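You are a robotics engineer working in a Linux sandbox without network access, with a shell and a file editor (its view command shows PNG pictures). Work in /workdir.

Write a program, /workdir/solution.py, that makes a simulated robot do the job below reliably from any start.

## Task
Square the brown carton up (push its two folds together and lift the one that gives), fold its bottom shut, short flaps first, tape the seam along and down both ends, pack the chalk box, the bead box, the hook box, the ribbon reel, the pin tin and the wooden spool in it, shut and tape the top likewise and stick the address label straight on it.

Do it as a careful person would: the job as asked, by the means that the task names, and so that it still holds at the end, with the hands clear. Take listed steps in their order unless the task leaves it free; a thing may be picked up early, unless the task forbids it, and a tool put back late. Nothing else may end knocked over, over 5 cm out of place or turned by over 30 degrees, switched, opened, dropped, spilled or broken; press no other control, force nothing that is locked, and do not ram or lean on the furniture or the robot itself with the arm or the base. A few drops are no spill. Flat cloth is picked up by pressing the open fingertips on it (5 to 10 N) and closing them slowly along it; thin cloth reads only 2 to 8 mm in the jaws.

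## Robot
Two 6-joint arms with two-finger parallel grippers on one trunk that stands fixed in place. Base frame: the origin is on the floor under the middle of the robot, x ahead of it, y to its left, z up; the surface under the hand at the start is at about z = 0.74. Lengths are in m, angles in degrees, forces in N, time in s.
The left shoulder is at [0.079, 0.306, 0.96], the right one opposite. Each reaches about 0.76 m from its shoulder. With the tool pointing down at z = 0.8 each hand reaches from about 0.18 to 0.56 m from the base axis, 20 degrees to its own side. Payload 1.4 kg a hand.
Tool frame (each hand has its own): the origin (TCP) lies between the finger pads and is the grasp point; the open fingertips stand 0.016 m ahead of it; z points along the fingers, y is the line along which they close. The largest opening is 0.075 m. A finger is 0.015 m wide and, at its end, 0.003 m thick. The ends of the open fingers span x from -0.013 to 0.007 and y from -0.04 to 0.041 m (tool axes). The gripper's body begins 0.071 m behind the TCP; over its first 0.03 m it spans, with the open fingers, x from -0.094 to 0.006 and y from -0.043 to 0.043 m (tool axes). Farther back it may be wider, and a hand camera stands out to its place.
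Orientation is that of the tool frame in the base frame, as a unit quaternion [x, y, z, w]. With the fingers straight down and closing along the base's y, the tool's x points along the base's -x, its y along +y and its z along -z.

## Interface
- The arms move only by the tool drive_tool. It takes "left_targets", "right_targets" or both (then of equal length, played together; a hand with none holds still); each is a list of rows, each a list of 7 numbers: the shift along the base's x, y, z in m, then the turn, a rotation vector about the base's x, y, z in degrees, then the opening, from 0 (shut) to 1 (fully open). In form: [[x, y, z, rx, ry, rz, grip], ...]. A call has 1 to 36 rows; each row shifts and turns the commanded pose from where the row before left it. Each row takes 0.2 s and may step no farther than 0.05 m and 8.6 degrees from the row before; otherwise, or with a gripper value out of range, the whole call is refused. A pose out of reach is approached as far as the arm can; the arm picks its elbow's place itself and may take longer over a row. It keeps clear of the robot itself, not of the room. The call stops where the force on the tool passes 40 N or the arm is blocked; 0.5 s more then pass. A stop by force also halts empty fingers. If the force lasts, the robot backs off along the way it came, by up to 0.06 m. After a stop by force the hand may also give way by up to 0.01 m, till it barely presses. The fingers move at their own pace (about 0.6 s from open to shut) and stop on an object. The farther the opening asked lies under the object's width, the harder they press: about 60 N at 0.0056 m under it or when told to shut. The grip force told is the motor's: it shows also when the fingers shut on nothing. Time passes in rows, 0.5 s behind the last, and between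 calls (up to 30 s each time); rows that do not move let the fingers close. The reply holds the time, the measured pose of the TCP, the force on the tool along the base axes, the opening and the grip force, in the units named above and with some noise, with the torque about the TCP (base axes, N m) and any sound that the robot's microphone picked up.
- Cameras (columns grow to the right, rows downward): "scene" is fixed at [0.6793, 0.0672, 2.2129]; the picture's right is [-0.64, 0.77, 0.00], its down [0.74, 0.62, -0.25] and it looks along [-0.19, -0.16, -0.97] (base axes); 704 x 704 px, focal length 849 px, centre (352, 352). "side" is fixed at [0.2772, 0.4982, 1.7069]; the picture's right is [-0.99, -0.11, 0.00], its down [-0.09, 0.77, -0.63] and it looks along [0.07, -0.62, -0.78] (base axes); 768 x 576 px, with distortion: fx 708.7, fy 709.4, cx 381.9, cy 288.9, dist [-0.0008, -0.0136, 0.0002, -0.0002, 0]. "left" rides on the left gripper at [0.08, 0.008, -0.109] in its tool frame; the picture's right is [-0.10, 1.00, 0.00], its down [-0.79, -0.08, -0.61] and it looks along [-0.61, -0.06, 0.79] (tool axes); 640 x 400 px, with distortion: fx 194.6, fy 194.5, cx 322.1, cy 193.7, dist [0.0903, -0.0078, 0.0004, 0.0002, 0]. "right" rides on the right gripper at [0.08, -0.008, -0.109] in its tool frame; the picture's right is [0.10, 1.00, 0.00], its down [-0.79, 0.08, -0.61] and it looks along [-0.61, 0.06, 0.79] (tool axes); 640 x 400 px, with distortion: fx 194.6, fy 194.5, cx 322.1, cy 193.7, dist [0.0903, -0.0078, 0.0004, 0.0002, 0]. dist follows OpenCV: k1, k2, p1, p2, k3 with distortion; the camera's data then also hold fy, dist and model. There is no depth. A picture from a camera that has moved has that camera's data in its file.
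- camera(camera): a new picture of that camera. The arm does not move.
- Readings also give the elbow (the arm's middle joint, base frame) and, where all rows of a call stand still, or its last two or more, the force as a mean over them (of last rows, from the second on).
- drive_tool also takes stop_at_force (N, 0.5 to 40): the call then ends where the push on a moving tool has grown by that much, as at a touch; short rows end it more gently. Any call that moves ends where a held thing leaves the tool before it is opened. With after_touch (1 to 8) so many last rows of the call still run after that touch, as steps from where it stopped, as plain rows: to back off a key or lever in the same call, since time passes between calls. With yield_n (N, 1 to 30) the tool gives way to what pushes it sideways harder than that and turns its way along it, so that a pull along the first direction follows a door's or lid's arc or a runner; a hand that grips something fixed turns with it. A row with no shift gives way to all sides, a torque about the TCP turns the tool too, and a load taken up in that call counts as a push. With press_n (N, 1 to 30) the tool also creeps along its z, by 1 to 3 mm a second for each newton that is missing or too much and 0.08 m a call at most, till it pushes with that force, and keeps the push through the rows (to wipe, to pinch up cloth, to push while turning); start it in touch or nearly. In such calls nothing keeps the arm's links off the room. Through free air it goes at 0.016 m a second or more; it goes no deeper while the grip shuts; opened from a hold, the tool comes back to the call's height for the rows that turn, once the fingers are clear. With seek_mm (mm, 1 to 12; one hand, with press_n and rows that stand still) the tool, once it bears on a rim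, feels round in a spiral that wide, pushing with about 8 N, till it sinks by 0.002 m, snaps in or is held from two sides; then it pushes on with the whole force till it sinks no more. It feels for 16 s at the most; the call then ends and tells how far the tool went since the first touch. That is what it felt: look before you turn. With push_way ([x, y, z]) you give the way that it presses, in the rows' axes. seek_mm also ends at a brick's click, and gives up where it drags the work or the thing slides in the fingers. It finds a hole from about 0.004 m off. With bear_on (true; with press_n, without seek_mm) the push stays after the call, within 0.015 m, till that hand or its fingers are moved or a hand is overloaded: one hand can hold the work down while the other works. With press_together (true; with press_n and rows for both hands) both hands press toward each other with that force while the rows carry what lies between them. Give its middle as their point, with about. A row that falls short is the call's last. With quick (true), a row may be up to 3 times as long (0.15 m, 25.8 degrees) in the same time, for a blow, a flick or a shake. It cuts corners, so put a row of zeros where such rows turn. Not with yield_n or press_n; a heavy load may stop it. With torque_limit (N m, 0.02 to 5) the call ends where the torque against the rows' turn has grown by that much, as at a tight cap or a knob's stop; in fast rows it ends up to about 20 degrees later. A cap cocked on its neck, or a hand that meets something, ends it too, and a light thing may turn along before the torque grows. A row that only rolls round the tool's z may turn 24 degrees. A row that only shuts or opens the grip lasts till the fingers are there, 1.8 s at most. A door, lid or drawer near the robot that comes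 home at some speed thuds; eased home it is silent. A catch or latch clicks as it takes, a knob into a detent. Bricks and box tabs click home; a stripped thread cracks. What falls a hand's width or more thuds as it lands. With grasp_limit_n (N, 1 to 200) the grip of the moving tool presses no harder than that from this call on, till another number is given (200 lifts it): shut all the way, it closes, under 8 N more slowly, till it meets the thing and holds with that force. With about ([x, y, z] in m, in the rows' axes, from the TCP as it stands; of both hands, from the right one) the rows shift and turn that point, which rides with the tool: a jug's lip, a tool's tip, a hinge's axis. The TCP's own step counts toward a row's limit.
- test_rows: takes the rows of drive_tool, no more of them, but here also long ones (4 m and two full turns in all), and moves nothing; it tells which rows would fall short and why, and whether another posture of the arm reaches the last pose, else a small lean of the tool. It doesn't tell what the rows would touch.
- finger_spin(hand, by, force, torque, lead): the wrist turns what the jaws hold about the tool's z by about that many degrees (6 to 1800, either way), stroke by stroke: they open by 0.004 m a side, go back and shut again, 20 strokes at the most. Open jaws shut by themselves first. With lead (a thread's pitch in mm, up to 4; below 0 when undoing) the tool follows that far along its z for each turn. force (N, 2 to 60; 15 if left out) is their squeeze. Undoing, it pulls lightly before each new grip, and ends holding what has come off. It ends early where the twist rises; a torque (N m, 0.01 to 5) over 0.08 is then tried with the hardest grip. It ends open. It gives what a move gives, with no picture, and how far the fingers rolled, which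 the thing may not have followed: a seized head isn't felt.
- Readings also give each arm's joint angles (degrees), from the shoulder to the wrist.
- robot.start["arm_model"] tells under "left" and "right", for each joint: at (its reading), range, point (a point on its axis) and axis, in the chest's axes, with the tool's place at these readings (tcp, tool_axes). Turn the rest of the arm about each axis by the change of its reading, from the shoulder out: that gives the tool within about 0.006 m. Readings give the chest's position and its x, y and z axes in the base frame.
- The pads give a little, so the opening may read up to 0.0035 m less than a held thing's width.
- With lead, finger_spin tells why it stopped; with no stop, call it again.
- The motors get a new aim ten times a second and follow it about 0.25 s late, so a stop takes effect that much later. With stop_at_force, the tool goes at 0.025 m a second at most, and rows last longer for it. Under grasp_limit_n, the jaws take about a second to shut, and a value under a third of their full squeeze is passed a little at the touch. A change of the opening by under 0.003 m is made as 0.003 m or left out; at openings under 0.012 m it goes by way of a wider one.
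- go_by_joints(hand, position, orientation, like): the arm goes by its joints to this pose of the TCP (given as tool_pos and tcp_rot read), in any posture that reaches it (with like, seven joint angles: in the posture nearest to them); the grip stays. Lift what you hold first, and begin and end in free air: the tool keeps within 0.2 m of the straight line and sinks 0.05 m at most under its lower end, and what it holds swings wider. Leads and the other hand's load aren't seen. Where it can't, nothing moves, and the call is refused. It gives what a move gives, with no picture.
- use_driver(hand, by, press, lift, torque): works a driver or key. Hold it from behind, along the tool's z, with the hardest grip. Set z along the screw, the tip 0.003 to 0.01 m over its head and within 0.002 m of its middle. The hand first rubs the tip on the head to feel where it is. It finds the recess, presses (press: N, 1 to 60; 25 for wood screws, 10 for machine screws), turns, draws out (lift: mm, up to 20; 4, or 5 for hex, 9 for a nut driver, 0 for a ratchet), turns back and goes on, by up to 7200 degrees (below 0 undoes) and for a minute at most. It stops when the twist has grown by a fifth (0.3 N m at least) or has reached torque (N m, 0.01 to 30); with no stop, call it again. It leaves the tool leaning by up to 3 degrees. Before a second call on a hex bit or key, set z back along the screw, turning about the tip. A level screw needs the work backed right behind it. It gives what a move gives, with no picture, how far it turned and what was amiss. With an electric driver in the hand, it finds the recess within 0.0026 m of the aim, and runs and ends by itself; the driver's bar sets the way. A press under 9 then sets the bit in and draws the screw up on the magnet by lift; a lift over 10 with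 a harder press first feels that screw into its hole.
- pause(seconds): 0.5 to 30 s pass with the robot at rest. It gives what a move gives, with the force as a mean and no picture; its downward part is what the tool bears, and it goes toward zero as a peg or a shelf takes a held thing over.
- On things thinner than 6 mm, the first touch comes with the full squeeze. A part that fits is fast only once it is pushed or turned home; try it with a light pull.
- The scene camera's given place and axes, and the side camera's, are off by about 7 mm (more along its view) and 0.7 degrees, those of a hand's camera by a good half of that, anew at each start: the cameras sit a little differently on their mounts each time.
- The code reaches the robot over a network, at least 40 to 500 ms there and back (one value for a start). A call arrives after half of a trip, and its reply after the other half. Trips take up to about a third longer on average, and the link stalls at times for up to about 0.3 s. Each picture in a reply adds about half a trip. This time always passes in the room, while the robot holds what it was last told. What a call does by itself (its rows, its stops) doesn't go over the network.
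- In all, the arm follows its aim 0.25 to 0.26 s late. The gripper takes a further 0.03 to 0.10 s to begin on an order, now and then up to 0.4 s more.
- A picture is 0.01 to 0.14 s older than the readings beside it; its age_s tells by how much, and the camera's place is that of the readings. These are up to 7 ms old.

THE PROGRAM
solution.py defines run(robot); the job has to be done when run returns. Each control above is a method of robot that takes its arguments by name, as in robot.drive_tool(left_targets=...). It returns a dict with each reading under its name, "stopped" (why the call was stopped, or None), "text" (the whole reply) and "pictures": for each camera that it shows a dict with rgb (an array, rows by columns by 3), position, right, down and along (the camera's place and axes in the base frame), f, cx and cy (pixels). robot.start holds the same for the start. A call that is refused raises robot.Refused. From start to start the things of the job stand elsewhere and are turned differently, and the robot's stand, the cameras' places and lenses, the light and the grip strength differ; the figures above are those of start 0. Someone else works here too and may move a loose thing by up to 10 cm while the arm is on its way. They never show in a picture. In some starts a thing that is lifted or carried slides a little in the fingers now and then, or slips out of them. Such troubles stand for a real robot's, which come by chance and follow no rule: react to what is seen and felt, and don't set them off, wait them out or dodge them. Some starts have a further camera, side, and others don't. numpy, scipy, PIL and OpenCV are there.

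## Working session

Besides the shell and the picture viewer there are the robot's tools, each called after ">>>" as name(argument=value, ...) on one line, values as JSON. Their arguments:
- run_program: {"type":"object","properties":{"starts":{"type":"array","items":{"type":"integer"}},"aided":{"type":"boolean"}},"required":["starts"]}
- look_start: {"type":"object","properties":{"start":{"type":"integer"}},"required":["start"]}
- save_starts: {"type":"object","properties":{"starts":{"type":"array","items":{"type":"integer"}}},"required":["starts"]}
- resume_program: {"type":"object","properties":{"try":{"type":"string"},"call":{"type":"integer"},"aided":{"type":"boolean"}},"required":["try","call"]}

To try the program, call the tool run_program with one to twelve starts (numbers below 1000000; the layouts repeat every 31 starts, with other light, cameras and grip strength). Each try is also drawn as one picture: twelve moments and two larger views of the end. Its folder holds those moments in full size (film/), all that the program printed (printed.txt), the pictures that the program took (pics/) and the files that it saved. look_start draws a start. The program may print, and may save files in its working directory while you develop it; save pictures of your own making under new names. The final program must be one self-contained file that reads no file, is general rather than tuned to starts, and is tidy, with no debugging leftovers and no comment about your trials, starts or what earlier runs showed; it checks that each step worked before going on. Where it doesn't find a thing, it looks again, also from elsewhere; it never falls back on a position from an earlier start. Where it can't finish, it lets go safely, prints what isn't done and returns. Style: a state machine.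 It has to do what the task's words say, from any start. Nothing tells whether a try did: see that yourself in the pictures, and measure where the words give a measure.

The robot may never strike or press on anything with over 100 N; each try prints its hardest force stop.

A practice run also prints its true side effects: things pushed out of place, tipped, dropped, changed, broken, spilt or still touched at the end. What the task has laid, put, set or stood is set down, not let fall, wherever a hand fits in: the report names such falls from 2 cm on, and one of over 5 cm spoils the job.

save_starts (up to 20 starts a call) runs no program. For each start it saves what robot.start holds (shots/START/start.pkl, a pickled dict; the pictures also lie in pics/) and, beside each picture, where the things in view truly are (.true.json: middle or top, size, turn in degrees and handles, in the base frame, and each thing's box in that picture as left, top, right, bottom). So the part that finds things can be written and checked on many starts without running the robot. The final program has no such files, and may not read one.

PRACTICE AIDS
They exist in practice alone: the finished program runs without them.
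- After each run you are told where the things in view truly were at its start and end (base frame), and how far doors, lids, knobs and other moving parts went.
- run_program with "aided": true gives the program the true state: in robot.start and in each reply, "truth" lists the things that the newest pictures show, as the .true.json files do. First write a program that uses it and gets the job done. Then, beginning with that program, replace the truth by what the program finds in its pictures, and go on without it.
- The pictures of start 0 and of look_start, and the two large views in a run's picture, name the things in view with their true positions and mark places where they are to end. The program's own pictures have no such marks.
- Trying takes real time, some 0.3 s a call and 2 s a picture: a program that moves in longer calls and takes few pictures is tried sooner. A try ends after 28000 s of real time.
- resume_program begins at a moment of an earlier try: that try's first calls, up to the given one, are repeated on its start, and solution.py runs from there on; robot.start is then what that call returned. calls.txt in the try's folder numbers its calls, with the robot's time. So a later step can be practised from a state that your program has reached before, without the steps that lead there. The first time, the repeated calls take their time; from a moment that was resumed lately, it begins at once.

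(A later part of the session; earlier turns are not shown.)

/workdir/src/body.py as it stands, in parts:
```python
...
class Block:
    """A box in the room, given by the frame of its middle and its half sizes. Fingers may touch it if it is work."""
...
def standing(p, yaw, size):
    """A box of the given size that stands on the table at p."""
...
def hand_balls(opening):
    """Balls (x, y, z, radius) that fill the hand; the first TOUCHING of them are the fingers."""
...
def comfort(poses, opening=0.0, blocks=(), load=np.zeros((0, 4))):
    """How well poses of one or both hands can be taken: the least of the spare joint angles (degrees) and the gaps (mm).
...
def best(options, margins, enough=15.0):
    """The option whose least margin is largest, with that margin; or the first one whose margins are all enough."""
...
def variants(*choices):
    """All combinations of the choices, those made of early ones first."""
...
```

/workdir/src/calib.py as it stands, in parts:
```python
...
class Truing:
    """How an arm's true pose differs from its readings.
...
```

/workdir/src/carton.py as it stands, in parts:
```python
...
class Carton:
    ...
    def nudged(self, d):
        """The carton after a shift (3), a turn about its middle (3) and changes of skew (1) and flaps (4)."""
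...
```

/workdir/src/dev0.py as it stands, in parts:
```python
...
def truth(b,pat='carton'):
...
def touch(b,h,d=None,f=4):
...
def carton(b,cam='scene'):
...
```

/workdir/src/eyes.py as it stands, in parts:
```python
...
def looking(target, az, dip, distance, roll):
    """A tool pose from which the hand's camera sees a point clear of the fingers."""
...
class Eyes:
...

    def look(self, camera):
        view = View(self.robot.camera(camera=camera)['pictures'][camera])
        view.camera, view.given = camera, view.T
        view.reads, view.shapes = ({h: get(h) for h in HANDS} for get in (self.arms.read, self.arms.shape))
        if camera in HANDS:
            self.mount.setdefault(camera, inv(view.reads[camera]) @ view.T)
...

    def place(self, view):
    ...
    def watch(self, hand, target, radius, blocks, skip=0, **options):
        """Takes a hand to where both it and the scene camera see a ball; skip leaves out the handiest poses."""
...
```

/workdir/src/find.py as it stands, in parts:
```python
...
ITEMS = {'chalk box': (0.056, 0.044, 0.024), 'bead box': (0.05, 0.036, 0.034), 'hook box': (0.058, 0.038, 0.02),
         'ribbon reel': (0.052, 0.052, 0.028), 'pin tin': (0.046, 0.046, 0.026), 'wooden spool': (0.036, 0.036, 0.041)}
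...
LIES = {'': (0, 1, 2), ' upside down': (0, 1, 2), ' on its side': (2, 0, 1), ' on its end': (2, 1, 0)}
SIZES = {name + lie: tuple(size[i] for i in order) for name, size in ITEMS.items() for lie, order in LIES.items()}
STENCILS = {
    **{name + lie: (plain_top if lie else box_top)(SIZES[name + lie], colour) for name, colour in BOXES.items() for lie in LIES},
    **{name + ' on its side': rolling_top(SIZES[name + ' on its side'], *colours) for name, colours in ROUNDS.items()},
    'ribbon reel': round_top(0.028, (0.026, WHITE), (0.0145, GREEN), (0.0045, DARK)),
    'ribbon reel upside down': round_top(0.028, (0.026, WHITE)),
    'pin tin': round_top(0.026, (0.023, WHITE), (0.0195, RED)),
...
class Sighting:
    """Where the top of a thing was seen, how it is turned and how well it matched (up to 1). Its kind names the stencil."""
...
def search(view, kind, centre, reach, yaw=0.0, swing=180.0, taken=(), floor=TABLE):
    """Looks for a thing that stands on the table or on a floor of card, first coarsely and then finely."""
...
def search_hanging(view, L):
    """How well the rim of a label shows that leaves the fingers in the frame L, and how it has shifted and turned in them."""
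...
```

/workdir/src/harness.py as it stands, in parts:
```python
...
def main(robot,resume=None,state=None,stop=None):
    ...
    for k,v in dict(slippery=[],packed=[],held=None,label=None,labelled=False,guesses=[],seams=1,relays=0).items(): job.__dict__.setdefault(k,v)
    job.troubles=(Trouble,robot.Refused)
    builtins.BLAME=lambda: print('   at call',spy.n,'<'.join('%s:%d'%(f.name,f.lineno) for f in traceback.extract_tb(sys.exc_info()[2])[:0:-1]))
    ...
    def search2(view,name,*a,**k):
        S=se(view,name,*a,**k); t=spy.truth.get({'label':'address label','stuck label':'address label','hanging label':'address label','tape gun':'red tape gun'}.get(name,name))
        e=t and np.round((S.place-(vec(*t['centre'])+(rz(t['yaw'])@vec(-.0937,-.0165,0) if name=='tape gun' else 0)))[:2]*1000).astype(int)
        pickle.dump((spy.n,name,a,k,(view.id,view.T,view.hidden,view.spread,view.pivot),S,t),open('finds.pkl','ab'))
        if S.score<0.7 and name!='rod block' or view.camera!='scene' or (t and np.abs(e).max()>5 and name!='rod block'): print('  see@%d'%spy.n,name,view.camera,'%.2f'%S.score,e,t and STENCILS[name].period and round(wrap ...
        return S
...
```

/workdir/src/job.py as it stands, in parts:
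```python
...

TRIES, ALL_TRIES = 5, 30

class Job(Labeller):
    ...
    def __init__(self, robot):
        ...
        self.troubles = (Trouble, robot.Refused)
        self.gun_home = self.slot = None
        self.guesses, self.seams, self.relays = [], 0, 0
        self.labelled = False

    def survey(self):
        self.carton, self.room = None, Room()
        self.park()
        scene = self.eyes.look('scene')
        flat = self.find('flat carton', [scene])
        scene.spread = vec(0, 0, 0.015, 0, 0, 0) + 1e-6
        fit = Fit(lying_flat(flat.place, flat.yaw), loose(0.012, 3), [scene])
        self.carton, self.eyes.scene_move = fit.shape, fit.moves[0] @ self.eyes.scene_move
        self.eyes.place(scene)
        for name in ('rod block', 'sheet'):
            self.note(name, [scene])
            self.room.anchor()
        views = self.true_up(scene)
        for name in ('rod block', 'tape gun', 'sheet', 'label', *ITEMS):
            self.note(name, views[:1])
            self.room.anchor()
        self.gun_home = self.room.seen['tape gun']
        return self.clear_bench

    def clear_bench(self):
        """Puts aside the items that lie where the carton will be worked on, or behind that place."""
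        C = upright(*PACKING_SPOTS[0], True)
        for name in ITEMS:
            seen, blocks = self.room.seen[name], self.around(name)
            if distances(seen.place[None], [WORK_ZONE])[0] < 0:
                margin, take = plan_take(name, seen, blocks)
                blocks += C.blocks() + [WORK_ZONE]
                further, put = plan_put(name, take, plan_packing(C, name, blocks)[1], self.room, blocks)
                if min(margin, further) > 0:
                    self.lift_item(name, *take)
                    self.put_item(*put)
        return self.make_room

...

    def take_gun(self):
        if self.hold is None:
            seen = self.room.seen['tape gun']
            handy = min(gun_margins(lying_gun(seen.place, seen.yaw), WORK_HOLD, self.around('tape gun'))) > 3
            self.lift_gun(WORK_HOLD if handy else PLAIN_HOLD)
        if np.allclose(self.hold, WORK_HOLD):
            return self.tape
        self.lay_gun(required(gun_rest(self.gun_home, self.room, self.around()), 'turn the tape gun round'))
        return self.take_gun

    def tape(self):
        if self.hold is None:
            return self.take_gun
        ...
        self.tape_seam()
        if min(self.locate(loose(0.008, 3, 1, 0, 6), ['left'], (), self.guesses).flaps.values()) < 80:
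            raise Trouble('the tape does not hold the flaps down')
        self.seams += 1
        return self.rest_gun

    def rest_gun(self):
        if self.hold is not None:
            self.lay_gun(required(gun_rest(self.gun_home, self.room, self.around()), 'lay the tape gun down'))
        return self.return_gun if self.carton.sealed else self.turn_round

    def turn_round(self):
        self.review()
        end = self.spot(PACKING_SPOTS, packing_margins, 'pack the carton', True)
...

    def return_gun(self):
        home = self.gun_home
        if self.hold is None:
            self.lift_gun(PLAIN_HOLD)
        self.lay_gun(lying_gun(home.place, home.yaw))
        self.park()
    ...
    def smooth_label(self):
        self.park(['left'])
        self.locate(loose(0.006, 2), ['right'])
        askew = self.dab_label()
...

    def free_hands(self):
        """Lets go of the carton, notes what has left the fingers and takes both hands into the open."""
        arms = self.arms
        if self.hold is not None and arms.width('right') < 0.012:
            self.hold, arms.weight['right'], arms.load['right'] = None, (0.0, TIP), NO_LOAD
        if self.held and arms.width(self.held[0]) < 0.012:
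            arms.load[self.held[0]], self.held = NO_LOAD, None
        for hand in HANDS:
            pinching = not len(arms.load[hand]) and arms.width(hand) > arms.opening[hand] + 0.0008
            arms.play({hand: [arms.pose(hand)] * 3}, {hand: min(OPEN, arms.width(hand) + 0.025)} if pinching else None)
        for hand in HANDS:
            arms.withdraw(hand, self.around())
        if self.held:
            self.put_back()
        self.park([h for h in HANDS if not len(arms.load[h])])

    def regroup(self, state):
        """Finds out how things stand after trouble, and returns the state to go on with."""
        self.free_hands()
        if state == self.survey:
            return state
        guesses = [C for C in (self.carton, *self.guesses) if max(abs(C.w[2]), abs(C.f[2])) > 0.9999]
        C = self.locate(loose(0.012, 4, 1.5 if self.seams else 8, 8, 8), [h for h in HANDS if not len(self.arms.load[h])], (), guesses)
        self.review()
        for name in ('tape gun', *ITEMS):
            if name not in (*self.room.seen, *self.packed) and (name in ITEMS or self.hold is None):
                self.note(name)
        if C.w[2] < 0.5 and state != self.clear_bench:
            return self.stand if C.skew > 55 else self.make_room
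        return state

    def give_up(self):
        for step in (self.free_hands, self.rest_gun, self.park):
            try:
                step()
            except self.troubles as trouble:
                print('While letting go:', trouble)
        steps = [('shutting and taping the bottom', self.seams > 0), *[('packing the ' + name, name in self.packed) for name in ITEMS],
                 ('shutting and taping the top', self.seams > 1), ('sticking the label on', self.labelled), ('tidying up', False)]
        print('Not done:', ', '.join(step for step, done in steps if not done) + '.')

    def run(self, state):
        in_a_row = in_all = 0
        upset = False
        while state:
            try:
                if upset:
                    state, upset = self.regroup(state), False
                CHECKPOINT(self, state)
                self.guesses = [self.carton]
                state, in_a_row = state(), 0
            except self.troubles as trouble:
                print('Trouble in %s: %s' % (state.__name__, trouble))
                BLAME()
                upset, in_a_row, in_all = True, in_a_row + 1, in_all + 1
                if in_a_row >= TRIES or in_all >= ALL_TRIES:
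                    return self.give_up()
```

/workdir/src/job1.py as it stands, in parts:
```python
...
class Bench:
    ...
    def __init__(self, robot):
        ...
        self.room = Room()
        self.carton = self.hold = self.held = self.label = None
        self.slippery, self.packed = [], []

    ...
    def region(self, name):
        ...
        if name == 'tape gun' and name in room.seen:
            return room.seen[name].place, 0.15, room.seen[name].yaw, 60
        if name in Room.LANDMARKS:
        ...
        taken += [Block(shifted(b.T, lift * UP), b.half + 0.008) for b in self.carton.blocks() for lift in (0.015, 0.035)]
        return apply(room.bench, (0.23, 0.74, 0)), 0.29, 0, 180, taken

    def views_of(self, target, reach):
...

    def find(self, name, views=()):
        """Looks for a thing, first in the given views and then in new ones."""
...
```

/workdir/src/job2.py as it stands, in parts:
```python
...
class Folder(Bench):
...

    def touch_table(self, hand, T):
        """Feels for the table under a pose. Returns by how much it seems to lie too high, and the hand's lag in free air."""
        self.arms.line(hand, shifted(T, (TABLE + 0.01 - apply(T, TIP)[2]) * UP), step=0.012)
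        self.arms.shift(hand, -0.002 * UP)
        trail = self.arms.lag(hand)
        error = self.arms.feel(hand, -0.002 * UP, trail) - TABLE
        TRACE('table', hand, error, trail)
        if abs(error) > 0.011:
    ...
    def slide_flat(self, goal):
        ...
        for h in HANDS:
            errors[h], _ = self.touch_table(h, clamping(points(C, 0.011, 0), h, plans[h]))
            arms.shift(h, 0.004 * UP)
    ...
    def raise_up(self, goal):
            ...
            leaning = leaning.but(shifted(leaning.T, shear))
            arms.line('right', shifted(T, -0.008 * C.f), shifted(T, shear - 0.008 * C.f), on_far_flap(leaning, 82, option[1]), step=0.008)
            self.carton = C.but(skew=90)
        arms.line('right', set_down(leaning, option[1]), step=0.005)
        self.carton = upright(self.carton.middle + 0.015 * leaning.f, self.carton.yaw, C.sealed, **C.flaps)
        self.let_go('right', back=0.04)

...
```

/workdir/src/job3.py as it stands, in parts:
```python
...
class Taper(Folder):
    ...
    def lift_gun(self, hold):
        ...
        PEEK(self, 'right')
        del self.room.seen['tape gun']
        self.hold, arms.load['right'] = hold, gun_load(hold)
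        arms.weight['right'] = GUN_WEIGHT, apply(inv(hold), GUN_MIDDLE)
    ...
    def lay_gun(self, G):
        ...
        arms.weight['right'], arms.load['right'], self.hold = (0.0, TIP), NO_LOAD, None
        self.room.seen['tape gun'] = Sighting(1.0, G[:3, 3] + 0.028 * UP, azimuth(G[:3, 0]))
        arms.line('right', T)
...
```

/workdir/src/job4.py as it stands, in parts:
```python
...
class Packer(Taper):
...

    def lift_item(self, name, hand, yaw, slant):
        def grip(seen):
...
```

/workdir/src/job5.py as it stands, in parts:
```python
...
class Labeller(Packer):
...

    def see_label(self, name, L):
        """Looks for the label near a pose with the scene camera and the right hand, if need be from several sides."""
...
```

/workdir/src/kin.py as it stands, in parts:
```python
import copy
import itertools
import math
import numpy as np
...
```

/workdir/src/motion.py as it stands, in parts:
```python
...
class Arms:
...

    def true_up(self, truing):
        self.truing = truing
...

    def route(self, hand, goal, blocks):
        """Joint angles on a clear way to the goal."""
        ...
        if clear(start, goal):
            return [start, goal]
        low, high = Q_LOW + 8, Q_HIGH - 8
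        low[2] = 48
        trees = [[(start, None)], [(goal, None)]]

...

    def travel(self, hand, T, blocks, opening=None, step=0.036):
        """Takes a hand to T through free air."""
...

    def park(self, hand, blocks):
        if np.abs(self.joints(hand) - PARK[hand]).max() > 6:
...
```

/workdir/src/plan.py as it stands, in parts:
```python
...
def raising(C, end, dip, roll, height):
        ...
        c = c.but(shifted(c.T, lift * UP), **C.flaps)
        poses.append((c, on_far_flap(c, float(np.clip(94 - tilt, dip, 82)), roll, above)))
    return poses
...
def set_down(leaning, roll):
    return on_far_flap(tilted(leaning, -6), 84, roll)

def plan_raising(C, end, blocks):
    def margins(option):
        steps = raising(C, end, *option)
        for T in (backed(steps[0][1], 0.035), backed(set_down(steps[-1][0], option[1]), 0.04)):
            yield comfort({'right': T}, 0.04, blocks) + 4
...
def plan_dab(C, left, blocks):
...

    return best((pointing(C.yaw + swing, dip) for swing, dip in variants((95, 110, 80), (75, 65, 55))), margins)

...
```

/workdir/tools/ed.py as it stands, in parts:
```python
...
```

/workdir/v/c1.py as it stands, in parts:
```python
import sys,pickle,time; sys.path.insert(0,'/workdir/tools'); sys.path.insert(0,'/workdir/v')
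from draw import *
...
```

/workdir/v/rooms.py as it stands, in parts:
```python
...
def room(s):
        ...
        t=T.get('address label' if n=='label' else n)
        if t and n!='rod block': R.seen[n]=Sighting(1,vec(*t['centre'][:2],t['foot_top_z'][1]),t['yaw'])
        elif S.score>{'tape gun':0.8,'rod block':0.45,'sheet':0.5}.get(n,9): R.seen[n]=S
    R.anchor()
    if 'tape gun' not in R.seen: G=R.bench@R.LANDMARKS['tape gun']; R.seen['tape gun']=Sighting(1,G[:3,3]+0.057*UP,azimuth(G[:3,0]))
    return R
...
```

View /workdir/v/a.png

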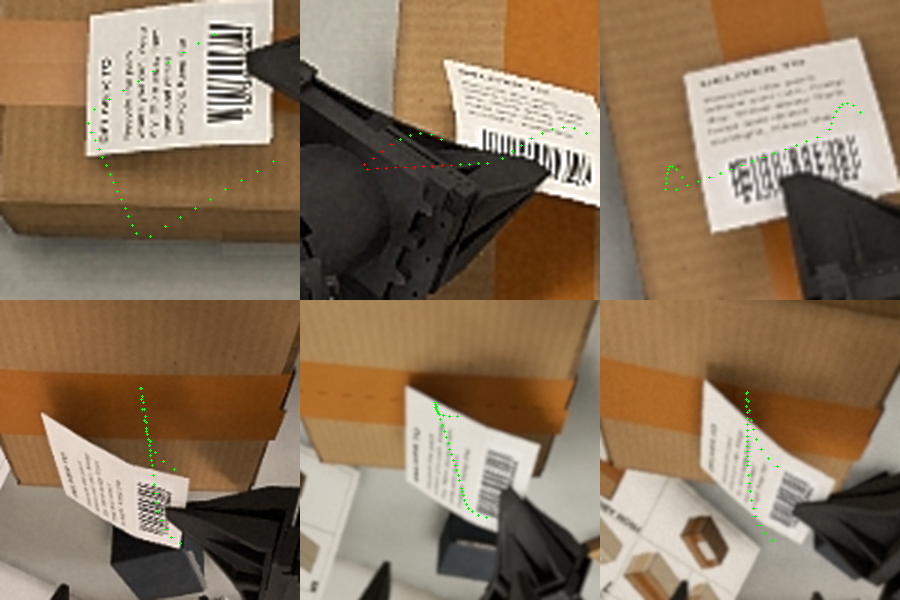

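```bash
cd /workdir; sed -i '/global LAST/d' src/find.py; cat > /tmp/e4.py <<'X'
import sys; sys.path.insert(0,'/workdir/tools')
from ed import *
sub('eyes','''    def look(self, camera):''','''    def look(self, camera, at_load=False):''')
sub('eyes','''        view.reads, view.shapes = ({h: get(h) for h in HANDS} for get in (self.arms.read, self.arms.shape))
''','''        view.reads = {h: self.arms.read(h) for h in HANDS}
        view.shapes = {h: hand_balls(self.arms.width(h)) if at_load else self.arms.shape(h) for h in HANDS}
''')
# ---- bench
sub('job1',"self.slippery, self.packed = [], []","self.slippery, self.fallen, self.packed = [], set(), {}")
sub('job1',"""        return apply(room.bench, (0.23, 0.74, 0)), 0.29, 0, 180, taken
""","""        if name in self.fallen:
            return apply(room.bench, (0.3, 0.5, 0)), (0.38, 0.55), 0, 180, taken
        return apply(room.bench, (0.23, 0.74, 0)), 0.29, 0, 180, taken
""")
sub('job1',"return room.seen[name].place, 0.15, room.seen[name].yaw, 60","return room.seen[name].place, 0.25 if name in self.fallen else 0.15, room.seen[name].yaw, 180 if name in self.fallen else 60")
span('job1','    def find(self','    def true_up','''    def sight(self, view, name, *region, **options):
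        """The best match of a thing in a view; one that has fallen may lie in any way."""
        kinds = [name + lie for lie in LIES if name + lie in STENCILS and (name in self.fallen or not lie)]
        sighting = max((search(view, kind, *region, **options) for kind in kinds), key=lambda s: s.score)
        yaw = self.room.seen.get(name, sighting).yaw
        return Sighting(sighting.kind, sighting.place, yaw + wrap(sighting.yaw - yaw, STENCILS[sighting.kind].period or 1e-6), sighting.score)

    def find(self, name, views=()):
        """Looks for a thing on the table, first in the given views and then in new ones."""
        region = self.region(name)
        patch = (self.room.seen[name].place, 0.3) if name in self.room.seen else region[:2]
        for view in itertools.chain(views, self.views_of(*patch)):
            sighting = self.sight(view, name, *region)
            if sighting.score > SURE.get(name, 0.6):
                return sighting
        self.fallen.add(name)
        raise Trouble('the %s was not found' % name)

    def note(self, name, views=()):
        self.room.seen[name] = self.find(name, views)

    def approach(self, hand, name, hover, opening):
        """Takes a hand over a thing and checks that it has not been moved, from there or else from elsewhere."""
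        was = self.room.seen[name]
        self.go(hand, hover(was), opening)
        seen = self.sight(self.eyes.look(hand), name, was.place, 0.03, was.yaw, 90 if name in ITEMS else 30)
        unclear = seen.score < 0.8 * SURE.get(name, 0.6)
        if unclear:
            self.park()
            seen = self.find(name)
        self.room.seen[name] = seen
        if math.dist(seen.place[:2], was.place[:2]) > 0.016 or abs(seen.yaw - was.yaw) > 12 or SIZES.get(seen.kind) != SIZES.get(was.kind):
            raise Trouble('the %s is not where it was seen' % name)
        if unclear:
            self.go(hand, hover(seen), opening)
        return seen

    def review(self):
        """Checks with the scene camera that the loose things in its sight are still in their places."""
        view = self.eyes.look('scene')
        for name in [n for n in ('tape gun', 'label', *ITEMS) if n in self.room.seen]:
            was, eye = self.room.seen[name], view.T[:3, 3]
            P = np.array([apply(was.T, (*p, 0)) + d for p, _, _ in STENCILS[name].parts for d in 0.025 * SHELL[SHELL[:, 2] == 0][::3]])
            far = np.linalg.norm(P - eye, axis=1, keepdims=True)
            if view.shows(P).all() and first_hits(eye, (P - eye) / far, self.carton.blocks())[0].min() > 8:
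                sure = SURE.get(name, 0.6)
                if search(view, was.kind, was.place, 0.004, was.yaw, 0).score < 0.75 * sure:
                    seen = self.sight(view, name, *self.region(name))
                    TRACE('review', name, seen.score, seen.place - was.place)
                    self.room.seen[name] = seen if seen.score > sure else was

''')
# ---- gun
sub('job3',"Sighting(1.0, G[:3, 3] + 0.028 * UP, azimuth(G[:3, 0]))","Sighting('tape gun', G[:3, 3] + 0.028 * UP, azimuth(G[:3, 0]))")
# ---- touch at any level
sub('job2','''    def touch_table(self, hand, T):
        """Feels for the table under a pose. Returns''','''    def touch(self, hand, T, level=TABLE):
        """Feels for a level under a pose. Returns''')
sub('job2','(TABLE + 0.01 - apply(T, TIP)[2])','(level + 0.01 - apply(T, TIP)[2])')
sub('job2','trail) - TABLE\n        TRACE','trail) - level\n        TRACE')
sub('job2','self.touch_table(','self.touch(',0)
# ---- items
span('job4','    def lift_item',None,'''    def lift_item(self, name, take):
        arms, kind, (hand, yaw, _) = self.arms, self.room.seen[name].kind, take
        opening = min(OPEN, gape(kind, yaw))
        TRACE('lift', kind, take)
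        T = taking(self.approach(hand, name, lambda seen: over_item(taking(seen, take)), opening), take)
        arms.line(hand, blend(over_item(T), T, 0.45), step=0.012)
        arms.settle(hand, arms.cmd[hand])
        arms.shift(hand, 0.55 * (T - over_item(T))[:3, 3], step=0.008)
        arms.grip(hand, 0, grasp_limit_n=ITEM_FORCE)
        TRACE('width', arms.width(hand), (arms.pose(hand) - T)[:3, 3])
        if not girth(kind, yaw) - 0.006 < arms.width(hand) < opening - 0.004:
            arms.grip(hand, opening)
            arms.line(hand, over_item(T), step=0.012)
            raise Trouble('the fingers missed the ' + name)
        del self.room.seen[name]
        self.held, arms.load[hand] = (name, kind, take), np.array([[0, 0, 0.004, STENCILS[name].radius]])
        arms.line(hand, shifted(T, 0.015 * UP), over_item(T), step=0.012)

    def still_held(self):
        _, kind, (hand, yaw, _) = self.held
        return self.arms.width(hand) > girth(kind, yaw) - 0.009

    def release(self, hand, by):
        if not self.still_held():
            raise Trouble('the %s has left the fingers' % self.held[0])
        self.held, self.arms.load[hand] = None, NO_LOAD
        self.arms.play({hand: [self.arms.cmd[hand]]}, {hand: min(OPEN, self.arms.width(hand) + by)})

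    def put_item(self, spot, T):
        (name, _, (hand, *_)), arms = self.held, self.arms
        self.go(hand, shifted(T, 0.05 * UP), step=0.028)
        arms.line(hand, shifted(T, 0.015 * UP), step=0.012)
        arms.play({hand: between(arms.cmd[hand], T, 0.004)}, stop_at_force=8)
        self.release(hand, 0.018)
        self.room.seen[name] = Sighting(spot.kind, vec(*spot.place[:2], TABLE + SIZES[spot.kind][2]), spot.yaw)
        arms.line(hand, over_item(T), step=0.015)

    def put_back(self):
        """Puts a held item on any free spot."""
        self.put_item(*required(plan_put(*self.held[1:], None, self.room, self.around()), 'put an item down'))

    def set_inside(self, way_in):
        (name, _, (hand, *_)), arms, slot = self.held, self.arms, way_in[0]
        above = shifted(in_slot(self.carton, name, *way_in), (OVER_RIM - slot[2]) * UP)
        self.go(hand, above, step=0.028, via=shifted(arms.cmd[hand], (above - arms.cmd[hand])[2, 3] * UP))
        T = in_slot(self.unmoved(loose(0.005, 2)), name, *way_in)
        arms.line(hand, *[shifted(T, (up - slot[2]) * UP) for up in (OVER_RIM, 0.12)], step=0.012)
        arms.settle(hand, arms.cmd[hand])
        down = shifted(arms.cmd[hand], (slot[2] - 0.121) * UP)
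        for aside in (0, 0.006, -0.006, 0):
            goal = shifted(down, aside * (column(slot) or -1) * self.carton.e)
            arms.line(hand, shifted(goal, (arms.cmd[hand][2, 3] + 0.006 - goal[2, 3]) * UP), step=0.005)
            stop = arms.play({hand: between(arms.cmd[hand], goal, 0.005)}, stop_at_force=8)
            TRACE('inside', way_in, (arms.pose(hand) - T)[:3, 3] @ self.carton.T[:3, :3], arms.force(hand), stop)
            PEEK(self, hand)
            short = arms.pose(hand)[2, 3] - T[2, 3]
            if short < 0.014 or not self.still_held():
                break
        else:
            if short + slot[2] + ITEMS[name][2] > headroom(abs(slot[0]) + STENCILS[name].radius):
                if short < 0.06:
                    self.bumps.append(standing(slot, 0, (0.02, 0.02, short + slot[2])))
                arms.shift(hand, (above - arms.cmd[hand])[2, 3] * UP, step=0.012)
                raise Trouble('the hand does not get into the carton')
        self.release(hand, 0.012)
        self.packed[name] = slot_blocks(name, slot + max(short - 0.005, 0) * UP)
        arms.shift(hand, (above - arms.cmd[hand])[2, 3] * UP, step=0.012)

    def seek(self, name):
        """Looks for an item that has left the fingers, on the table and in the carton."""
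        C = self.carton
        if not (C.sealed and C.w[2] > 0.5):
            return self.note(name)
        for view in itertools.chain(self.views_into_carton(), self.views_of(self.room.seen[name].place, 0.3)):
            walls = [Block(shifted(b.T, 0.05 * b.T[:3, 2]), b.half + (0.1, 0.1, 0.055)) for b in C.blocks()[1::3]]
            outside, inside = self.sight(view, name, *self.region(name)), self.sight(view, name, C.middle, 0.12, 0, 180, walls, floor=FLOOR)
            TRACE('seek', outside.kind, outside.score, inside.kind, inside.score)
            if outside.score > max(inside.score, 0.68):
                self.room.seen[name] = outside
                return
            if inside.score > 0.68:
                self.packed[name] = item_blocks(inside.kind, (inside.place - C.middle) @ C.T[:3, :3], inside.yaw - C.yaw)
                del self.room.seen[name]
                return
        raise Trouble('the %s was not found' % name)

    def views_into_carton(self):
        C = self.carton
        yield self.eyes.look('scene')
        for along in (0.03, -0.03):
            poses = [looking(vec(*C.middle[:2], FLOOR) + along * C.e, C.yaw + az, 85, 0.36, roll) for az, roll in variants((90, 60, 120), (0, 45, -45, 90, -90))]
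            margin, T = best(poses, lambda T: [comfort({'right': T}, OPEN, self.around())])
            if margin > 2:
                self.go('right', T, OPEN)
                yield self.eyes.look('right')
        self.park()
''')
sub('job1',"self.slippery, self.fallen, self.packed = [], set(), {}","self.slippery, self.bumps, self.fallen, self.packed = [], [], set(), {}")
span('motion','    def travel','    def park','''    def travel(self, hand, T, blocks, opening=None, step=0.036, via=None):
        """Takes a hand to T through free air, by way of another pose if that helps."""
        if opening is not None:
            self.opening[hand] = opening
        way = self.route(hand, reach(hand, T), blocks, None if via is None else ik(hand, via))
        self.run({hand: [P for a, b in zip(way, way[1:]) for P in by_joints(hand, a, b, step, 7.5 * step / 0.036)]})

''')
sub('motion','def route(self, hand, goal, blocks):','def route(self, hand, goal, blocks, via):')
sub('motion','''            return [start, goal]
''','''            return [start, goal]
        if spare(hand, via) > 0 and clear(start, via) and clear(via, goal):
            return [start, via, goal]
''')
# ---- label
span('job5','    def see_label',None,'''    def views_of_label(self, place):
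        yield self.eyes.look('scene', True)
        for skip in (0, 25, 50):
            if self.eyes.watch('right', place, 0.08, self.around(), skip, distances=(0.24, 0.3)):
                yield self.eyes.look('right', True)

    def show_label(self):
        """Holds the label over the carton and returns the hand's pose on it as it is seen there."""
        C, sight = self.carton, self.eyes.scene_eye - self.carton.top
        L = frame(C.top + 0.046 * sight / sight[2] + 0.04 * UP + 0.008 * C.e, rz(C.yaw))
        self.park(['right'])
        self.go('left', L @ self.label, step=0.02)
        for view in self.views_of_label(L[:3, 3] - 0.035 * UP):
            score, slide = search_hanging(view, between_pads(L, self.label))
            TRACE('hanging', view.camera, score, slide[:2, 3], azimuth(slide[:3, 0]))
            if score > 0.62:
                return inv(slide) @ self.label if abs(azimuth(slide[:3, 0])) > 2.2 else shifted(self.label, -0.5 * slide[:3, 3])
        self.label, self.arms.load['left'] = None, NO_LOAD
        self.room.seen['label'] = self.room.seen.pop('feeder')
        raise Trouble('the label is not in the fingers')

    def lay_label(self):
        arms, hold = self.arms, self.show_label()
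        C = self.unmoved(loose(0.005, 2))
        goal = label_place(C)
        T = goal @ hold
        R = required(plan_dab(C, T, self.room.blocks()), 'press the label on')
        arms.travel('right', dab(goal, R, (0.06, 0), 0.06), self.around(), 0)
        arms.line('left', shifted(T, 0.08 * UP + 0.012 * C.e), shifted(T, 0.055 * UP + 0.012 * C.e), step=0.005)
        self.labelled = True
        arms.line('left', shifted(T, 0.005 * UP), step=0.005)
        self.touch('right', dab(goal, R, (0.025, 0)), C.top[2])
        PEEK(self, 'right')
        self.label, arms.load['left'] = None, NO_LOAD
        arms.grip('left', 0.012)
        arms.line('left', shifted(T, 0.008 * UP - 0.04 * C.e), shifted(T, 0.04 * UP - 0.07 * C.e), step=0.008)
        arms.line('right', dab(goal, R, (0.025, 0)), dab(goal, R, (0.025, 0), 0.05), step=0.012)

    def find_label(self):
        C = self.carton
        for view in self.views_of_label(label_place(C)[:3, 3]):
            seen = search(view, 'stuck label', label_place(C)[:3, 3], 0.05, C.yaw, 30, floor=C.top[2])
            TRACE('stuck', view.camera, seen.score, apply(inv(label_place(C)), seen.place), seen.yaw - C.yaw)
            if seen.score > 0.65:
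                return seen.T
        raise Trouble('the label is not to be seen on the carton')

    def dab_label(self):
        """Presses the label on all over. Returns by how much it is askew."""
        C = self.carton
        L, R = self.find_label(), required(plan_dab(C, None, self.room.blocks()), 'press the label on')
        spots = [(x, y) for x in (0.01, 0.03, 0.048, -0.01, -0.03, -0.048) for y in (0, -0.027, 0.027)]
        self.go('right', dab(L, R, spots[0], 0.04), 0)
        L = shifted(L, self.touch('right', dab(L, R, spots[0]), C.top[2])[0] * UP)
        for spot in spots:
            self.arms.line('right', *[dab(L, R, spot, *press) for press in ((0.008, 0), (0.003, 0), (0, 3), (0, 7), (0, 7))])
            TRACE('dab', self.arms.force('right'))
            self.arms.line('right', dab(L, R, spot, 0.002), dab(L, R, spot, 0.008))
        self.arms.shift('right', 0.04 * UP)
        return wrap(azimuth(L[:3, 0]) - C.yaw)
''')
sub('plan','variants((95, 110, 80), (75, 65, 55))','variants((95, 110, 80), (62, 70, 54))')
# ---- states
sub('job','''                margin, take = plan_take(name, seen, blocks)
''','''                margin, take = plan_take(seen, blocks)
''')
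sub('job','plan_put(name, take, plan_packing(C, name, blocks)[1], self.room, blocks)','plan_put(seen.kind, take, plan_packing(C, name, {}, blocks)[1], self.room, blocks)')
sub('job','''                    self.lift_item(name, *take)
''','''                    self.lift_item(name, take)
''')
span('job','        relays = []','    def return_gun','''        relays = []
        for name in waiting:
            seen, blocks = self.room.seen[name], self.around(name)
            flat = SIZES[seen.kind] == ITEMS[name]
            if flat:
                self.way_in, wanted = plan_packing(self.carton, name, self.packed | {'bumps': self.bumps}, blocks)
            else:
                wanted = functools.partial(plan_tipping, blocks=blocks)
            margin, take = wanted(seen)
            if margin > 4:
                if flat:
                    self.lift_item(name, take)
                    return self.stow
                further, put = plan_put(name, tipped_flat(name, seen, take), None, self.room, blocks)
            else:
                margin, take = plan_take(seen, blocks)
                further, put = plan_put(seen.kind, take, wanted, self.room, blocks)
            relays.append((min(margin + 3, further), (name, take, put)))
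            if relays[-1][0] > 2.5:
                break
        name, take, put = required(max(relays, key=lambda r: r[0]), 'take an item')
        self.lift_item(name, take)
        self.put_item(*put)
        return self.fetch

    def stow(self):
        if self.held:
            self.set_inside(self.way_in)
        return self.fetch

''')
sub('kin','import itertools\n','import functools\nimport itertools\n')
sub('kin','import copy\n','import collections\nimport copy\n')
sub('job','self.gun_home = self.slot = None','self.gun_home = self.way_in = None')
sub('job','self.guesses, self.seams, self.relays = [], 0, 0','self.guesses, self.seams = [], 0')
sub('job','''        if min(self.locate(loose(0.008, 3, 1, 0, 6), ['left'], (), self.guesses).flaps.values()) < 80:
            raise Trouble('the tape does not hold the flaps down')
        self.seams += 1
        return self.rest_gun
''','''        return self.check_tape

    def check_tape(self):
        self.guesses = [self.carton.but(**SHUT), self.carton.but(N=43, F=43)]
        self.rest_gun()
        if min(self.locate(loose(0.008, 3, 1, 0, 6), HANDS, (), self.guesses).flaps.values()) < 80:
            return self.take_gun
        self.seams += 1
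        return self.return_gun if self.carton.sealed else self.turn_round
''')
sub('job','''        return self.return_gun if self.carton.sealed else self.turn_round

    def turn_round''','''
    def turn_round''')
sub('job','''        self.park(['left'])
        self.locate(loose(0.006, 2), ['right'])''','''        self.locate(loose(0.006, 2))''')
span('job','    def free_hands','    def give_up','''    def free_hands(self):
        """Lets go of the carton, notes what has left the fingers, takes both hands into the open and empties them."""
        arms = self.arms
        if self.labelled:
            self.label, arms.load['left'], arms.opening['left'] = None, NO_LOAD, max(arms.opening['left'], 0.012)
        for hand in HANDS:
            pinching = not len(arms.load[hand]) and arms.width(hand) > arms.opening[hand] + 0.0008
            arms.play({hand: [arms.pose(hand)] * 4}, {hand: min(OPEN, arms.width(hand) + 0.025)} if pinching else None)
        if self.hold is not None and arms.width('right') < 0.012:
            self.lose('tape gun', 'right')
        if self.held and not self.still_held():
            self.lose(self.held[0], self.held[2][0])
        for hand in HANDS:
            arms.withdraw(hand, self.around())
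        if self.held:
            self.put_back()
        self.rest_gun()
        self.park([h for h in HANDS if not len(arms.load[h])])

    def lose(self, name, hand):
        """Notes that a thing has left a hand. Till it is seen again, it is taken to lie under it."""
        self.hold = self.held = None
        self.arms.weight[hand], self.arms.load[hand] = (0.0, TIP), NO_LOAD
        self.room.seen[name] = Sighting(name, vec(*self.arms.tip(hand)[:2], TABLE + STENCILS[name].height), self.gun_home.yaw, 0.0)
        self.fallen.add(name)

    def regroup(self, state):
        """Finds out how things stand after trouble, and returns the state to go on with."""
        self.free_hands()
        if state == self.survey:
            return state
        guesses = [C for C in dict.fromkeys((self.carton, *self.guesses)) if max(abs(C.w[2]), abs(C.f[2])) > 0.9999]
        C = self.locate(loose(0.012, 4, 1.5 if self.seams else 8, 8, 8), [h for h in HANDS if not len(self.arms.load[h])], (), guesses)
        for name in [name for name, seen in self.room.seen.items() if not seen.score]:
            (self.seek if name in ITEMS else self.note)(name)
        self.review()
        if C.w[2] < 0.5 and state != self.clear_bench:
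            return self.stand if C.skew > 55 else self.make_room
        if state in (self.fold_short, self.crease_short, self.fetch) and max(C.flaps[k] for k in 'NF') < 10:
            return self.stand
        return state

''')
span('job','    def give_up',None,'''    def give_up(self):
        for step in (self.free_hands, self.park):
            try:
                step()
            except self.troubles as trouble:
                print('While letting go:', trouble)
        steps = [('shutting and taping the bottom', self.seams > 0), *[('packing the ' + name, name in self.packed) for name in ITEMS],
                 ('shutting and taping the top', self.seams > 1), ('sticking the label on', self.labelled), ('tidying up', False)]
        print('Not done:', ', '.join(step for step, done in steps if not done) + '.')

    def run(self, state):
        """Goes from state to state. Gives up where one is entered too often without the job getting on."""
        entries, upset = collections.Counter(), False
        while state:
            stage = (state.__name__, self.seams, len(self.packed))
            entries[stage] += 1
            if entries[stage] > TRIES * (1 + (state == self.fetch)):
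                return self.give_up()
            try:
                if upset:
                    state, upset = self.regroup(state), False
                CHECKPOINT(self, state)
                self.guesses = [self.carton]
                state = state()
            except self.troubles as trouble:
                print('Trouble in %s: %s' % (state.__name__, trouble))
                BLAME()
                upset = True


def run(robot):
    job = Job(robot)
    job.run(job.survey)
''')
sub('job','TRIES, ALL_TRIES = 5, 30','TRIES = 7')
sub('harness',"    job.troubles=(Trouble","""    job.__dict__.setdefault('fallen',set()); job.__dict__.setdefault('bumps',[])
    if isinstance(job.packed,list): job.packed={n:slot_blocks(n,SLOTS[n]) for n in job.packed}
    for n,s in [*job.room.seen.items(),('tape gun',job.gun_home)]: s and s.__dict__.setdefault('kind',n)
    job.troubles=(Trouble""")
sub('harness',"t=spy.truth.get({","base=next((n for n in ITEMS if name.startswith(n)),name); t=spy.truth.get({")
sub('harness',".get(name,name))",".get(name,base))")
sub('harness',"if S.score<0.7 and name!='rod block' or","if name!=base and S.score<0.55: pass\n        elif S.score<0.7 and name!='rod block' or")
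X
python3 /tmp/e4.py; cat v/c1.py | head -12; cat v/lay.py | head
```

```text
import sys,pickle,time; sys.path.insert(0,'/workdir/tools'); sys.path.insert(0,'/workdir/v')
from draw import *
from lay import things
def tool(r,h): return frame(r[h+'_tool_pos'],Rot.from_quat(r[h+'_tcp_rot']).as_matrix())
def flat(s):
    t=things(s)['brown carton']; e=heading(t['yaw']); return Carton(frame((*t['centre'][:2],TABLE+BOARD),np.column_stack([e,UP,cross(e,UP)])),2)
def view(r):
    (c,p),=r['pictures'].items(); v=View(p)
    B=[arm_balls(h,joints_of(h,r[h+'_joint angles']),hand_balls(r[h+'_grip_width'])[:-4 if h==c else None]) for h in HANDS]; v.hidden=np.vstack(B)
    if c in HANDS: v.pivot=tool(r,c)[:3,3]; v.spread=vec(.015,.015,.015,4,4,4)
    else: v.spread=vec(.007,.007,.01,.7,.7,.7)
    return c,v
import json,glob,sys,pickle
sys.path.insert(0,'/workdir/src')
from kin import *
def things(s):
    T={}
    for f in glob.glob(f'/workdir/shots/{s}/pics/*.true.json'):
        for x in json.load(open(f))['things']: T[x['name']]=x
    if 'brown carton' not in T and 'brown carton inside' in T:
        i=T['brown carton inside']; T['brown carton']=dict(centre=[round(float(x),3) for x in vec(*i['top'])+0.044*rz(i['yaw'])@vec(0,1,0)],yaw=i['yaw'])
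    return T
```

```bash
cd /workdir; cat > /tmp/e5.py <<'X'
import sys; sys.path.insert(0,'/workdir/tools')
from ed import *
sub('job3',"        del self.room.seen['tape gun']\n","        self.gun_place = self.room.seen.pop('tape gun')\n")
sub('job1',"self.carton = self.hold = self.held = self.label = None","self.carton = self.hold = self.gun_place = self.held = self.label = None")
span('job','    def take_gun','    def tape(self)','''    def take_gun(self):
        """Takes the gun for work, or first lays it so that it can be taken so."""
        seen = self.room.seen['tape gun']
        if min(gun_margins(lying_gun(seen.place, seen.yaw), WORK_HOLD, self.around('tape gun'))) > 1:
            self.lift_gun(WORK_HOLD)
            return self.tape
        rest = required(gun_rest(self.gun_home, self.room, self.around('tape gun')), 'turn the tape gun round')
        self.lift_gun(PLAIN_HOLD)
        self.lay_gun(rest)
        return self.take_gun

''')
sub('job','''        if self.hold is None:
            return self.take_gun
''','')
span('job','    def rest_gun','    def turn_round','''    def rest_gun(self):
        if self.hold is not None:
            margin, rest = gun_rest(self.gun_home, self.room, self.around())
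            self.lay_gun(rest if margin > 1 else lying_gun(self.gun_place.place, self.gun_place.yaw))

''')
sub('job','''        if self.hold is None:
            self.lift_gun(PLAIN_HOLD)
''','''        self.lift_gun(PLAIN_HOLD)
''')
X
python3 /tmp/e5.py; sed -i "s/Sighting(1,vec/Sighting(n,vec/; s/Sighting(1,G/Sighting('tape gun',G/; s/: R.seen\[n\]=S$/: R.seen[n]=S; S.kind=n/" v/rooms.py
cat > v/dry.py <<'X'
"""kinematic dry run: dry.py [-v] seed layouts..."""
import sys,time,builtins,traceback; sys.path[:0]=['/workdir/src','/workdir/v']
import kin; V='-v' in sys.argv; A=[a for a in sys.argv[1:] if a!='-v']
NOTES=[]
def TR(*a):
    if V: print('   ',*[np.round(x,3) if isinstance(x,(float,np.ndarray)) else x for x in a])
kin.TRACE=TR
from job import *
import job as J,job2,job3,job4,job5,job1
from rooms import room,flat
class Bot:
    class Refused(Exception): pass
    def __init__(s): s.T={h:chain(READ_BASES[h],vec(18*SIDE[h],7,103,70,0,0))[-1] for h in HANDS}; s.w=dict.fromkeys(HANDS,.075); s.obj=dict.fromkeys(HANDS,0); s.t=0
    def pause(s,**k):
        r=dict(stopped=None,text='')
        for h in HANDS: r.update({h+'_tool_pos':s.T[h][:3,3],h+'_tcp_rot':Rot.from_matrix(s.T[h][:3,:3]).as_quat(),h+'_grip_width':s.w[h],h+'_force':[0,0,0]})
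        return r
    def drive_tool(s,**k):
        for h in HANDS:
            for r in k.get(h+'_targets',[]):
                s.T[h]=frame(s.T[h][:3,3]+r[:3],spin(r[3:6])@s.T[h][:3,:3]); s.t+=.2
                if r[6]>0: s.obj[h]=0
                s.w[h]=max(r[6]*OPEN,s.obj[h])
        s.t+=.8; return s.pause()
class Dry(Job):
    def survey(s):
        s.arms.true_up({h:Truing(h,s.rng.normal(size=23)*(seed>0)) for h in HANDS}); s.room=room(s.lay); s.carton=flat(s.lay); s.gun_home=s.room.seen['tape gun']; s.eyes.scene_eye=vec(.68,.07,2.2)
        s.arms.feel=lambda h,step,trail:(s.arms.shift(h,3*step),s.arms.tip(h)[2]+(0.004 if step[:2].any() else -0.002))[1]
        g=s.arms.grip
        def grip(h,o,**k):
            if o==0: s.arms.robot.obj[h]=s.wide
            g(h,o,**k)
        s.arms.grip=grip; s.park(); return s.clear_bench
    def locate(s,spread,watchers=HANDS,cameras=(),guesses=()):
        for h in watchers: s.eyes.watch(h,s.carton.middle,.16,s.around()) or NOTES.append('nowatch')
        if len(guesses)==2 and guesses[1].f[2]<-0.08 and abs(guesses[1].w[2])>.5: s.carton=guesses[1]
        elif watchers: d=np.zeros(11); d[[0,1,5]]=s.rng.normal(size=3)*(.004,.004,1.2)*(seed>0); s.carton=s.carton.nudged(d)
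        if s.carton.flaps['N']==88: s.carton=s.carton.but(**SHUT)
        return s.carton
    def review(s): pass
    def note(s,*a): pass
    def approach(s,h,n,hover,o): s.go(h,hover(s.room.seen[n]),o); s.wide=0.021 if 'gun' in n else s.wide; return s.room.seen[n]
    def pinch(s,h,f): s.wide=.0035; Job.pinch(s,h,f)
    def lift_item(s,n,take): s.wide=girth(s.room.seen[n].kind,take[1]); s.lifts+=1; Job.lift_item(s,n,take)
    def strips(s): return [5]
    def peel(s): s.wide=0; Job.peel(s)
    def views_of_label(s,p): yield type('V',(),dict(camera=''))
    def find_label(s): return label_place(s.carton)
job5.search_hanging=lambda v,L:(1,np.eye(4))
rq=job2.required
def req(plan,what):
    if plan[0]<4 and what!='take an item': NOTES.append('%s %.0f'%(what,plan[0]))
    return rq(plan,what)
for m in (J,job2,job3,job4,job5): m.required=req
builtins.PEEK=lambda *a:None
builtins.BLAME=lambda: print('     at','<'.join('%s:%d'%(f.name,f.lineno) for f in traceback.extract_tb(sys.exc_info()[2])[:1:-1]))
def CP(j,st):
    t=time.process_time(); 
    if t-j.t>12: NOTES.append('cpu %s %.0f'%(j.st,t-j.t))
    j.t,j.st=t,st.__name__; V and print('==',st.__name__)
builtins.CHECKPOINT=CP
J.TRIES=4
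def make(l):
    j=Dry(Bot()); j.lay=l; j.rng=np.random.default_rng(seed*100+l); j.lifts=0; j.t=time.process_time(); return j
seed=int(A[0]) if A else 0
if __name__=='__main__':
  for l in map(int,A[1:]):
    t=time.process_time(); NOTES.clear(); j=make(l); out=[]; real=builtins.print
    if not V: builtins.print=lambda *a:out.append(' '.join(map(str,a)))
    try: j.run(j.survey)
    except Exception: out.append(''.join(traceback.format_exc().splitlines(True)[-5:]))
    builtins.print=real
    print(l,'t%.0f cpu%.0f lifts%d'%(j.arms.robot.t,time.process_time()-t,j.lifts),'; '.join(dict.fromkeys(NOTES)),'|',' '.join(o.strip()[:20 if o.startswith('Not') else 500] for o in dict.fromkeys(out)),flush=True)
X
export OMP_NUM_THREADS=1 OPENBLAS_NUM_THREADS=1; (python3 v/dry.py 1 $(seq 0 2 30) > /tmp/d0.txt 2>&1 & python3 v/dry.py 1 $(seq 1 2 30) > /tmp/d1.txt 2>&1; wait); sort -n /tmp/d0.txt /tmp/d1.txt | cut -c1-520
```

```text
                     ~~~~~~~~~~~~~~~~~~~~~~~~~~~~~~~~~~^~~~~~~~~~~
    self.go('right', working_gun(C, 0.155, -0.055, 88) @ self.hold, step=0.025)
  File "/workdir/src/job3.py", line 62, in tape_seam
0 t1368 cpu7 lifts10  | Done.
ValueError: matmul: Input operand 1 does not have enough dimensions (has 0, gufunc core with signature (n?,k),(k,m?)->(n?,m?) requires 1)
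1 t176 cpu19 lifts1 stand the carton up -27 | Trouble in stand: there is no room to stand the carton up at required:12<req:53<spot:73 Not done: shutting a
2 t1341 cpu9 lifts10  | Done.
3 t150 cpu23 lifts0 stand the carton up -8 | Trouble in stand: there is no room to stand the carton up at required:12<req:53<spot:73 Not done: shutting a
4 t1312 cpu6 lifts10  | Done.
5 t1396 cpu7 lifts12  | Done.
6 t158 cpu17 lifts0 stand the carton up -0 | Trouble in stand: there is no room to stand the carton up at required:12<req:53<spot:73 Not done: shutting a
7 t1385 cpu7 lifts11  | Done.
8 t200 cpu22 lifts0 slide the carton 0; slide the carton -6; slide the carton 2; stand the carton up -22 | Trouble in make_room: there is no room to slide the carton at required:12<req:53<slide_flat:37 Trouble in stand: there is no room to stand the carton up at required:12<req:53<spot:73 Not done: shutting a
9 t125 cpu11 lifts0 stand the carton up -4 | Trouble in stand: there is no room to stand the carton up at required:12<req:53<spot:73 Not done: shutting a
10 t1328 cpu6 lifts10  | Done.
11 t121 cpu19 lifts0 stand the carton up -5 | Trouble in stand: there is no room to stand the carton up at required:12<req:53<spot:73 Not done: shutting a
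12 t1319 cpu6 lifts10  | Done.
13 t1392 cpu7 lifts12  | Done.
14 t1375 cpu6 lifts11  | Done.
15 t1309 cpu8 lifts9 tape the seam 3; bend a flap 1 | Done.
16 t1340 cpu8 lifts11  | Done.
17 t1367 cpu9 lifts12  | Done.
18 t1380 cpu7 lifts10 square the carton -30 | Trouble in square: there is no room to square the carton at required:12<req:53<open_up:83 Done.
19 t1338 cpu6 lifts10  | Done.
20 t1295 cpu8 lifts10  | Done.
21 t1293 cpu10 lifts9  | Done.
22 t1385 cpu7 lifts11  | Done.
23 t1304 cpu6 lifts10  | Done.
24 t1346 cpu11 lifts11  | Done.
25 t153 cpu16 lifts0 stand the carton up -0 | Trouble in stand: there is no room to stand the carton up at required:12<req:53<spot:73 Not done: shutting a
26 t193 cpu24 lifts0 stand the carton up -2 | Trouble in square: no clear way for the left arm at route:204<travel:210<watch:74<locate:35 Trouble in stand: there is no room to stand the carton up at required:12<req:53<spot:73 Not done: shutting a
27 t1278 cpu10 lifts10 square the carton -3; hold the carton -1 | Trouble in square: there is no room to square the carton at required:12<req:53<open_up:83 Trouble in tape: there is no room to hold the carton at required:12<req:53<tape_seam:80 ~~~~~~~~~~~~~~^^
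28 t1411 cpu11 lifts12  | Done.
29 t1343 cpu9 lifts10  | Done.
30 t518 cpu45 lifts0 turn the carton over -112 | Trouble in turn_round: there is no room to turn the carton over at required:12<req:53<spot:73 Not done: packing th
```

```bash
cd /workdir; cat > /tmp/e6.py <<'X'
import sys; sys.path.insert(0,'/workdir/tools')
from ed import *
sub('plan','np.clip(94 - tilt, dip, 82)','np.clip(94 - tilt, dip, 79)')
sub('plan','on_far_flap(tilted(leaning, -6), 84, roll)','on_far_flap(tilted(leaning, -6), 71, roll)')
sub('plan','backed(set_down(steps[-1][0], option[1]), 0.04)','backed(set_down(steps[-1][0], option[1]), 0.036)')
sub('job2','on_far_flap(leaning, 82, option[1])','on_far_flap(leaning, 79, option[1])')
sub('job2',"set_down(leaning, option[1]), step=0.005)","set_down(leaning, option[1]), step=0.005, opening=0.0125)")
sub('job2',"self.let_go('right', back=0.04)","self.let_go('right', back=0.036)")
sub('job','''            return self.stand
        return state
''','''            return self.stand
        return self.take_gun if state == self.tape else state
''')
X
python3 /tmp/e6.py; cat > tools/dr.sh <<'X'
#!/bin/bash
# dr.sh seed layouts... : dry runs, prints only those with remarks
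export OMP_NUM_THREADS=1 OPENBLAS_NUM_THREADS=1; s=$1; shift; L=(${@:-$(seq 0 30)}); A=(); B=()
for i in ${!L[@]}; do if ((i%2)); then A+=(${L[i]}); else B+=(${L[i]}); fi; done
python3 /workdir/v/dry.py $s ${A[@]} > /tmp/d0.txt 2>&1 & python3 /workdir/v/dry.py $s ${B[@]} > /tmp/d1.txt 2>&1; wait
cat /tmp/d0.txt /tmp/d1.txt | grep -v "lifts[0-9]*  | Done" | sed 's/there is no room to/NR/g; s/required:[0-9]*<req:[0-9]*<//g; s/Trouble in //g' | cut -c1-330
X
chmod +x tools/dr.sh; tools/dr.sh 1 1 3 6 8 9 11 25 26 27 30
```

```text
3 t361 cpu5 lifts0 turn the tape gun round 1 | Not done: shutting a
8 t1424 cpu8 lifts12 slide the carton 0; slide the carton -6; slide the carton 2 | make_room: NR slide the carton at slide_flat:37 Done.
26 t1365 cpu10 lifts11  | square: no clear way for the left arm at route:204<travel:210<watch:74<locate:35 Done.
6 t1401 cpu7 lifts12 turn the tape gun round 3 | Done.
25 t350 cpu2 lifts0 turn the tape gun round -18; turn the tape gun round -16 | take_gun: NR turn the tape gun round at required:12<req:53 Not done: shutting a
27 t1420 cpu11 lifts10 square the carton -3; hold the carton -1; hold the carton -5 | square: NR square the carton at open_up:83 tape: NR hold the carton at tape_seam:80 Not done: shutting a
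```

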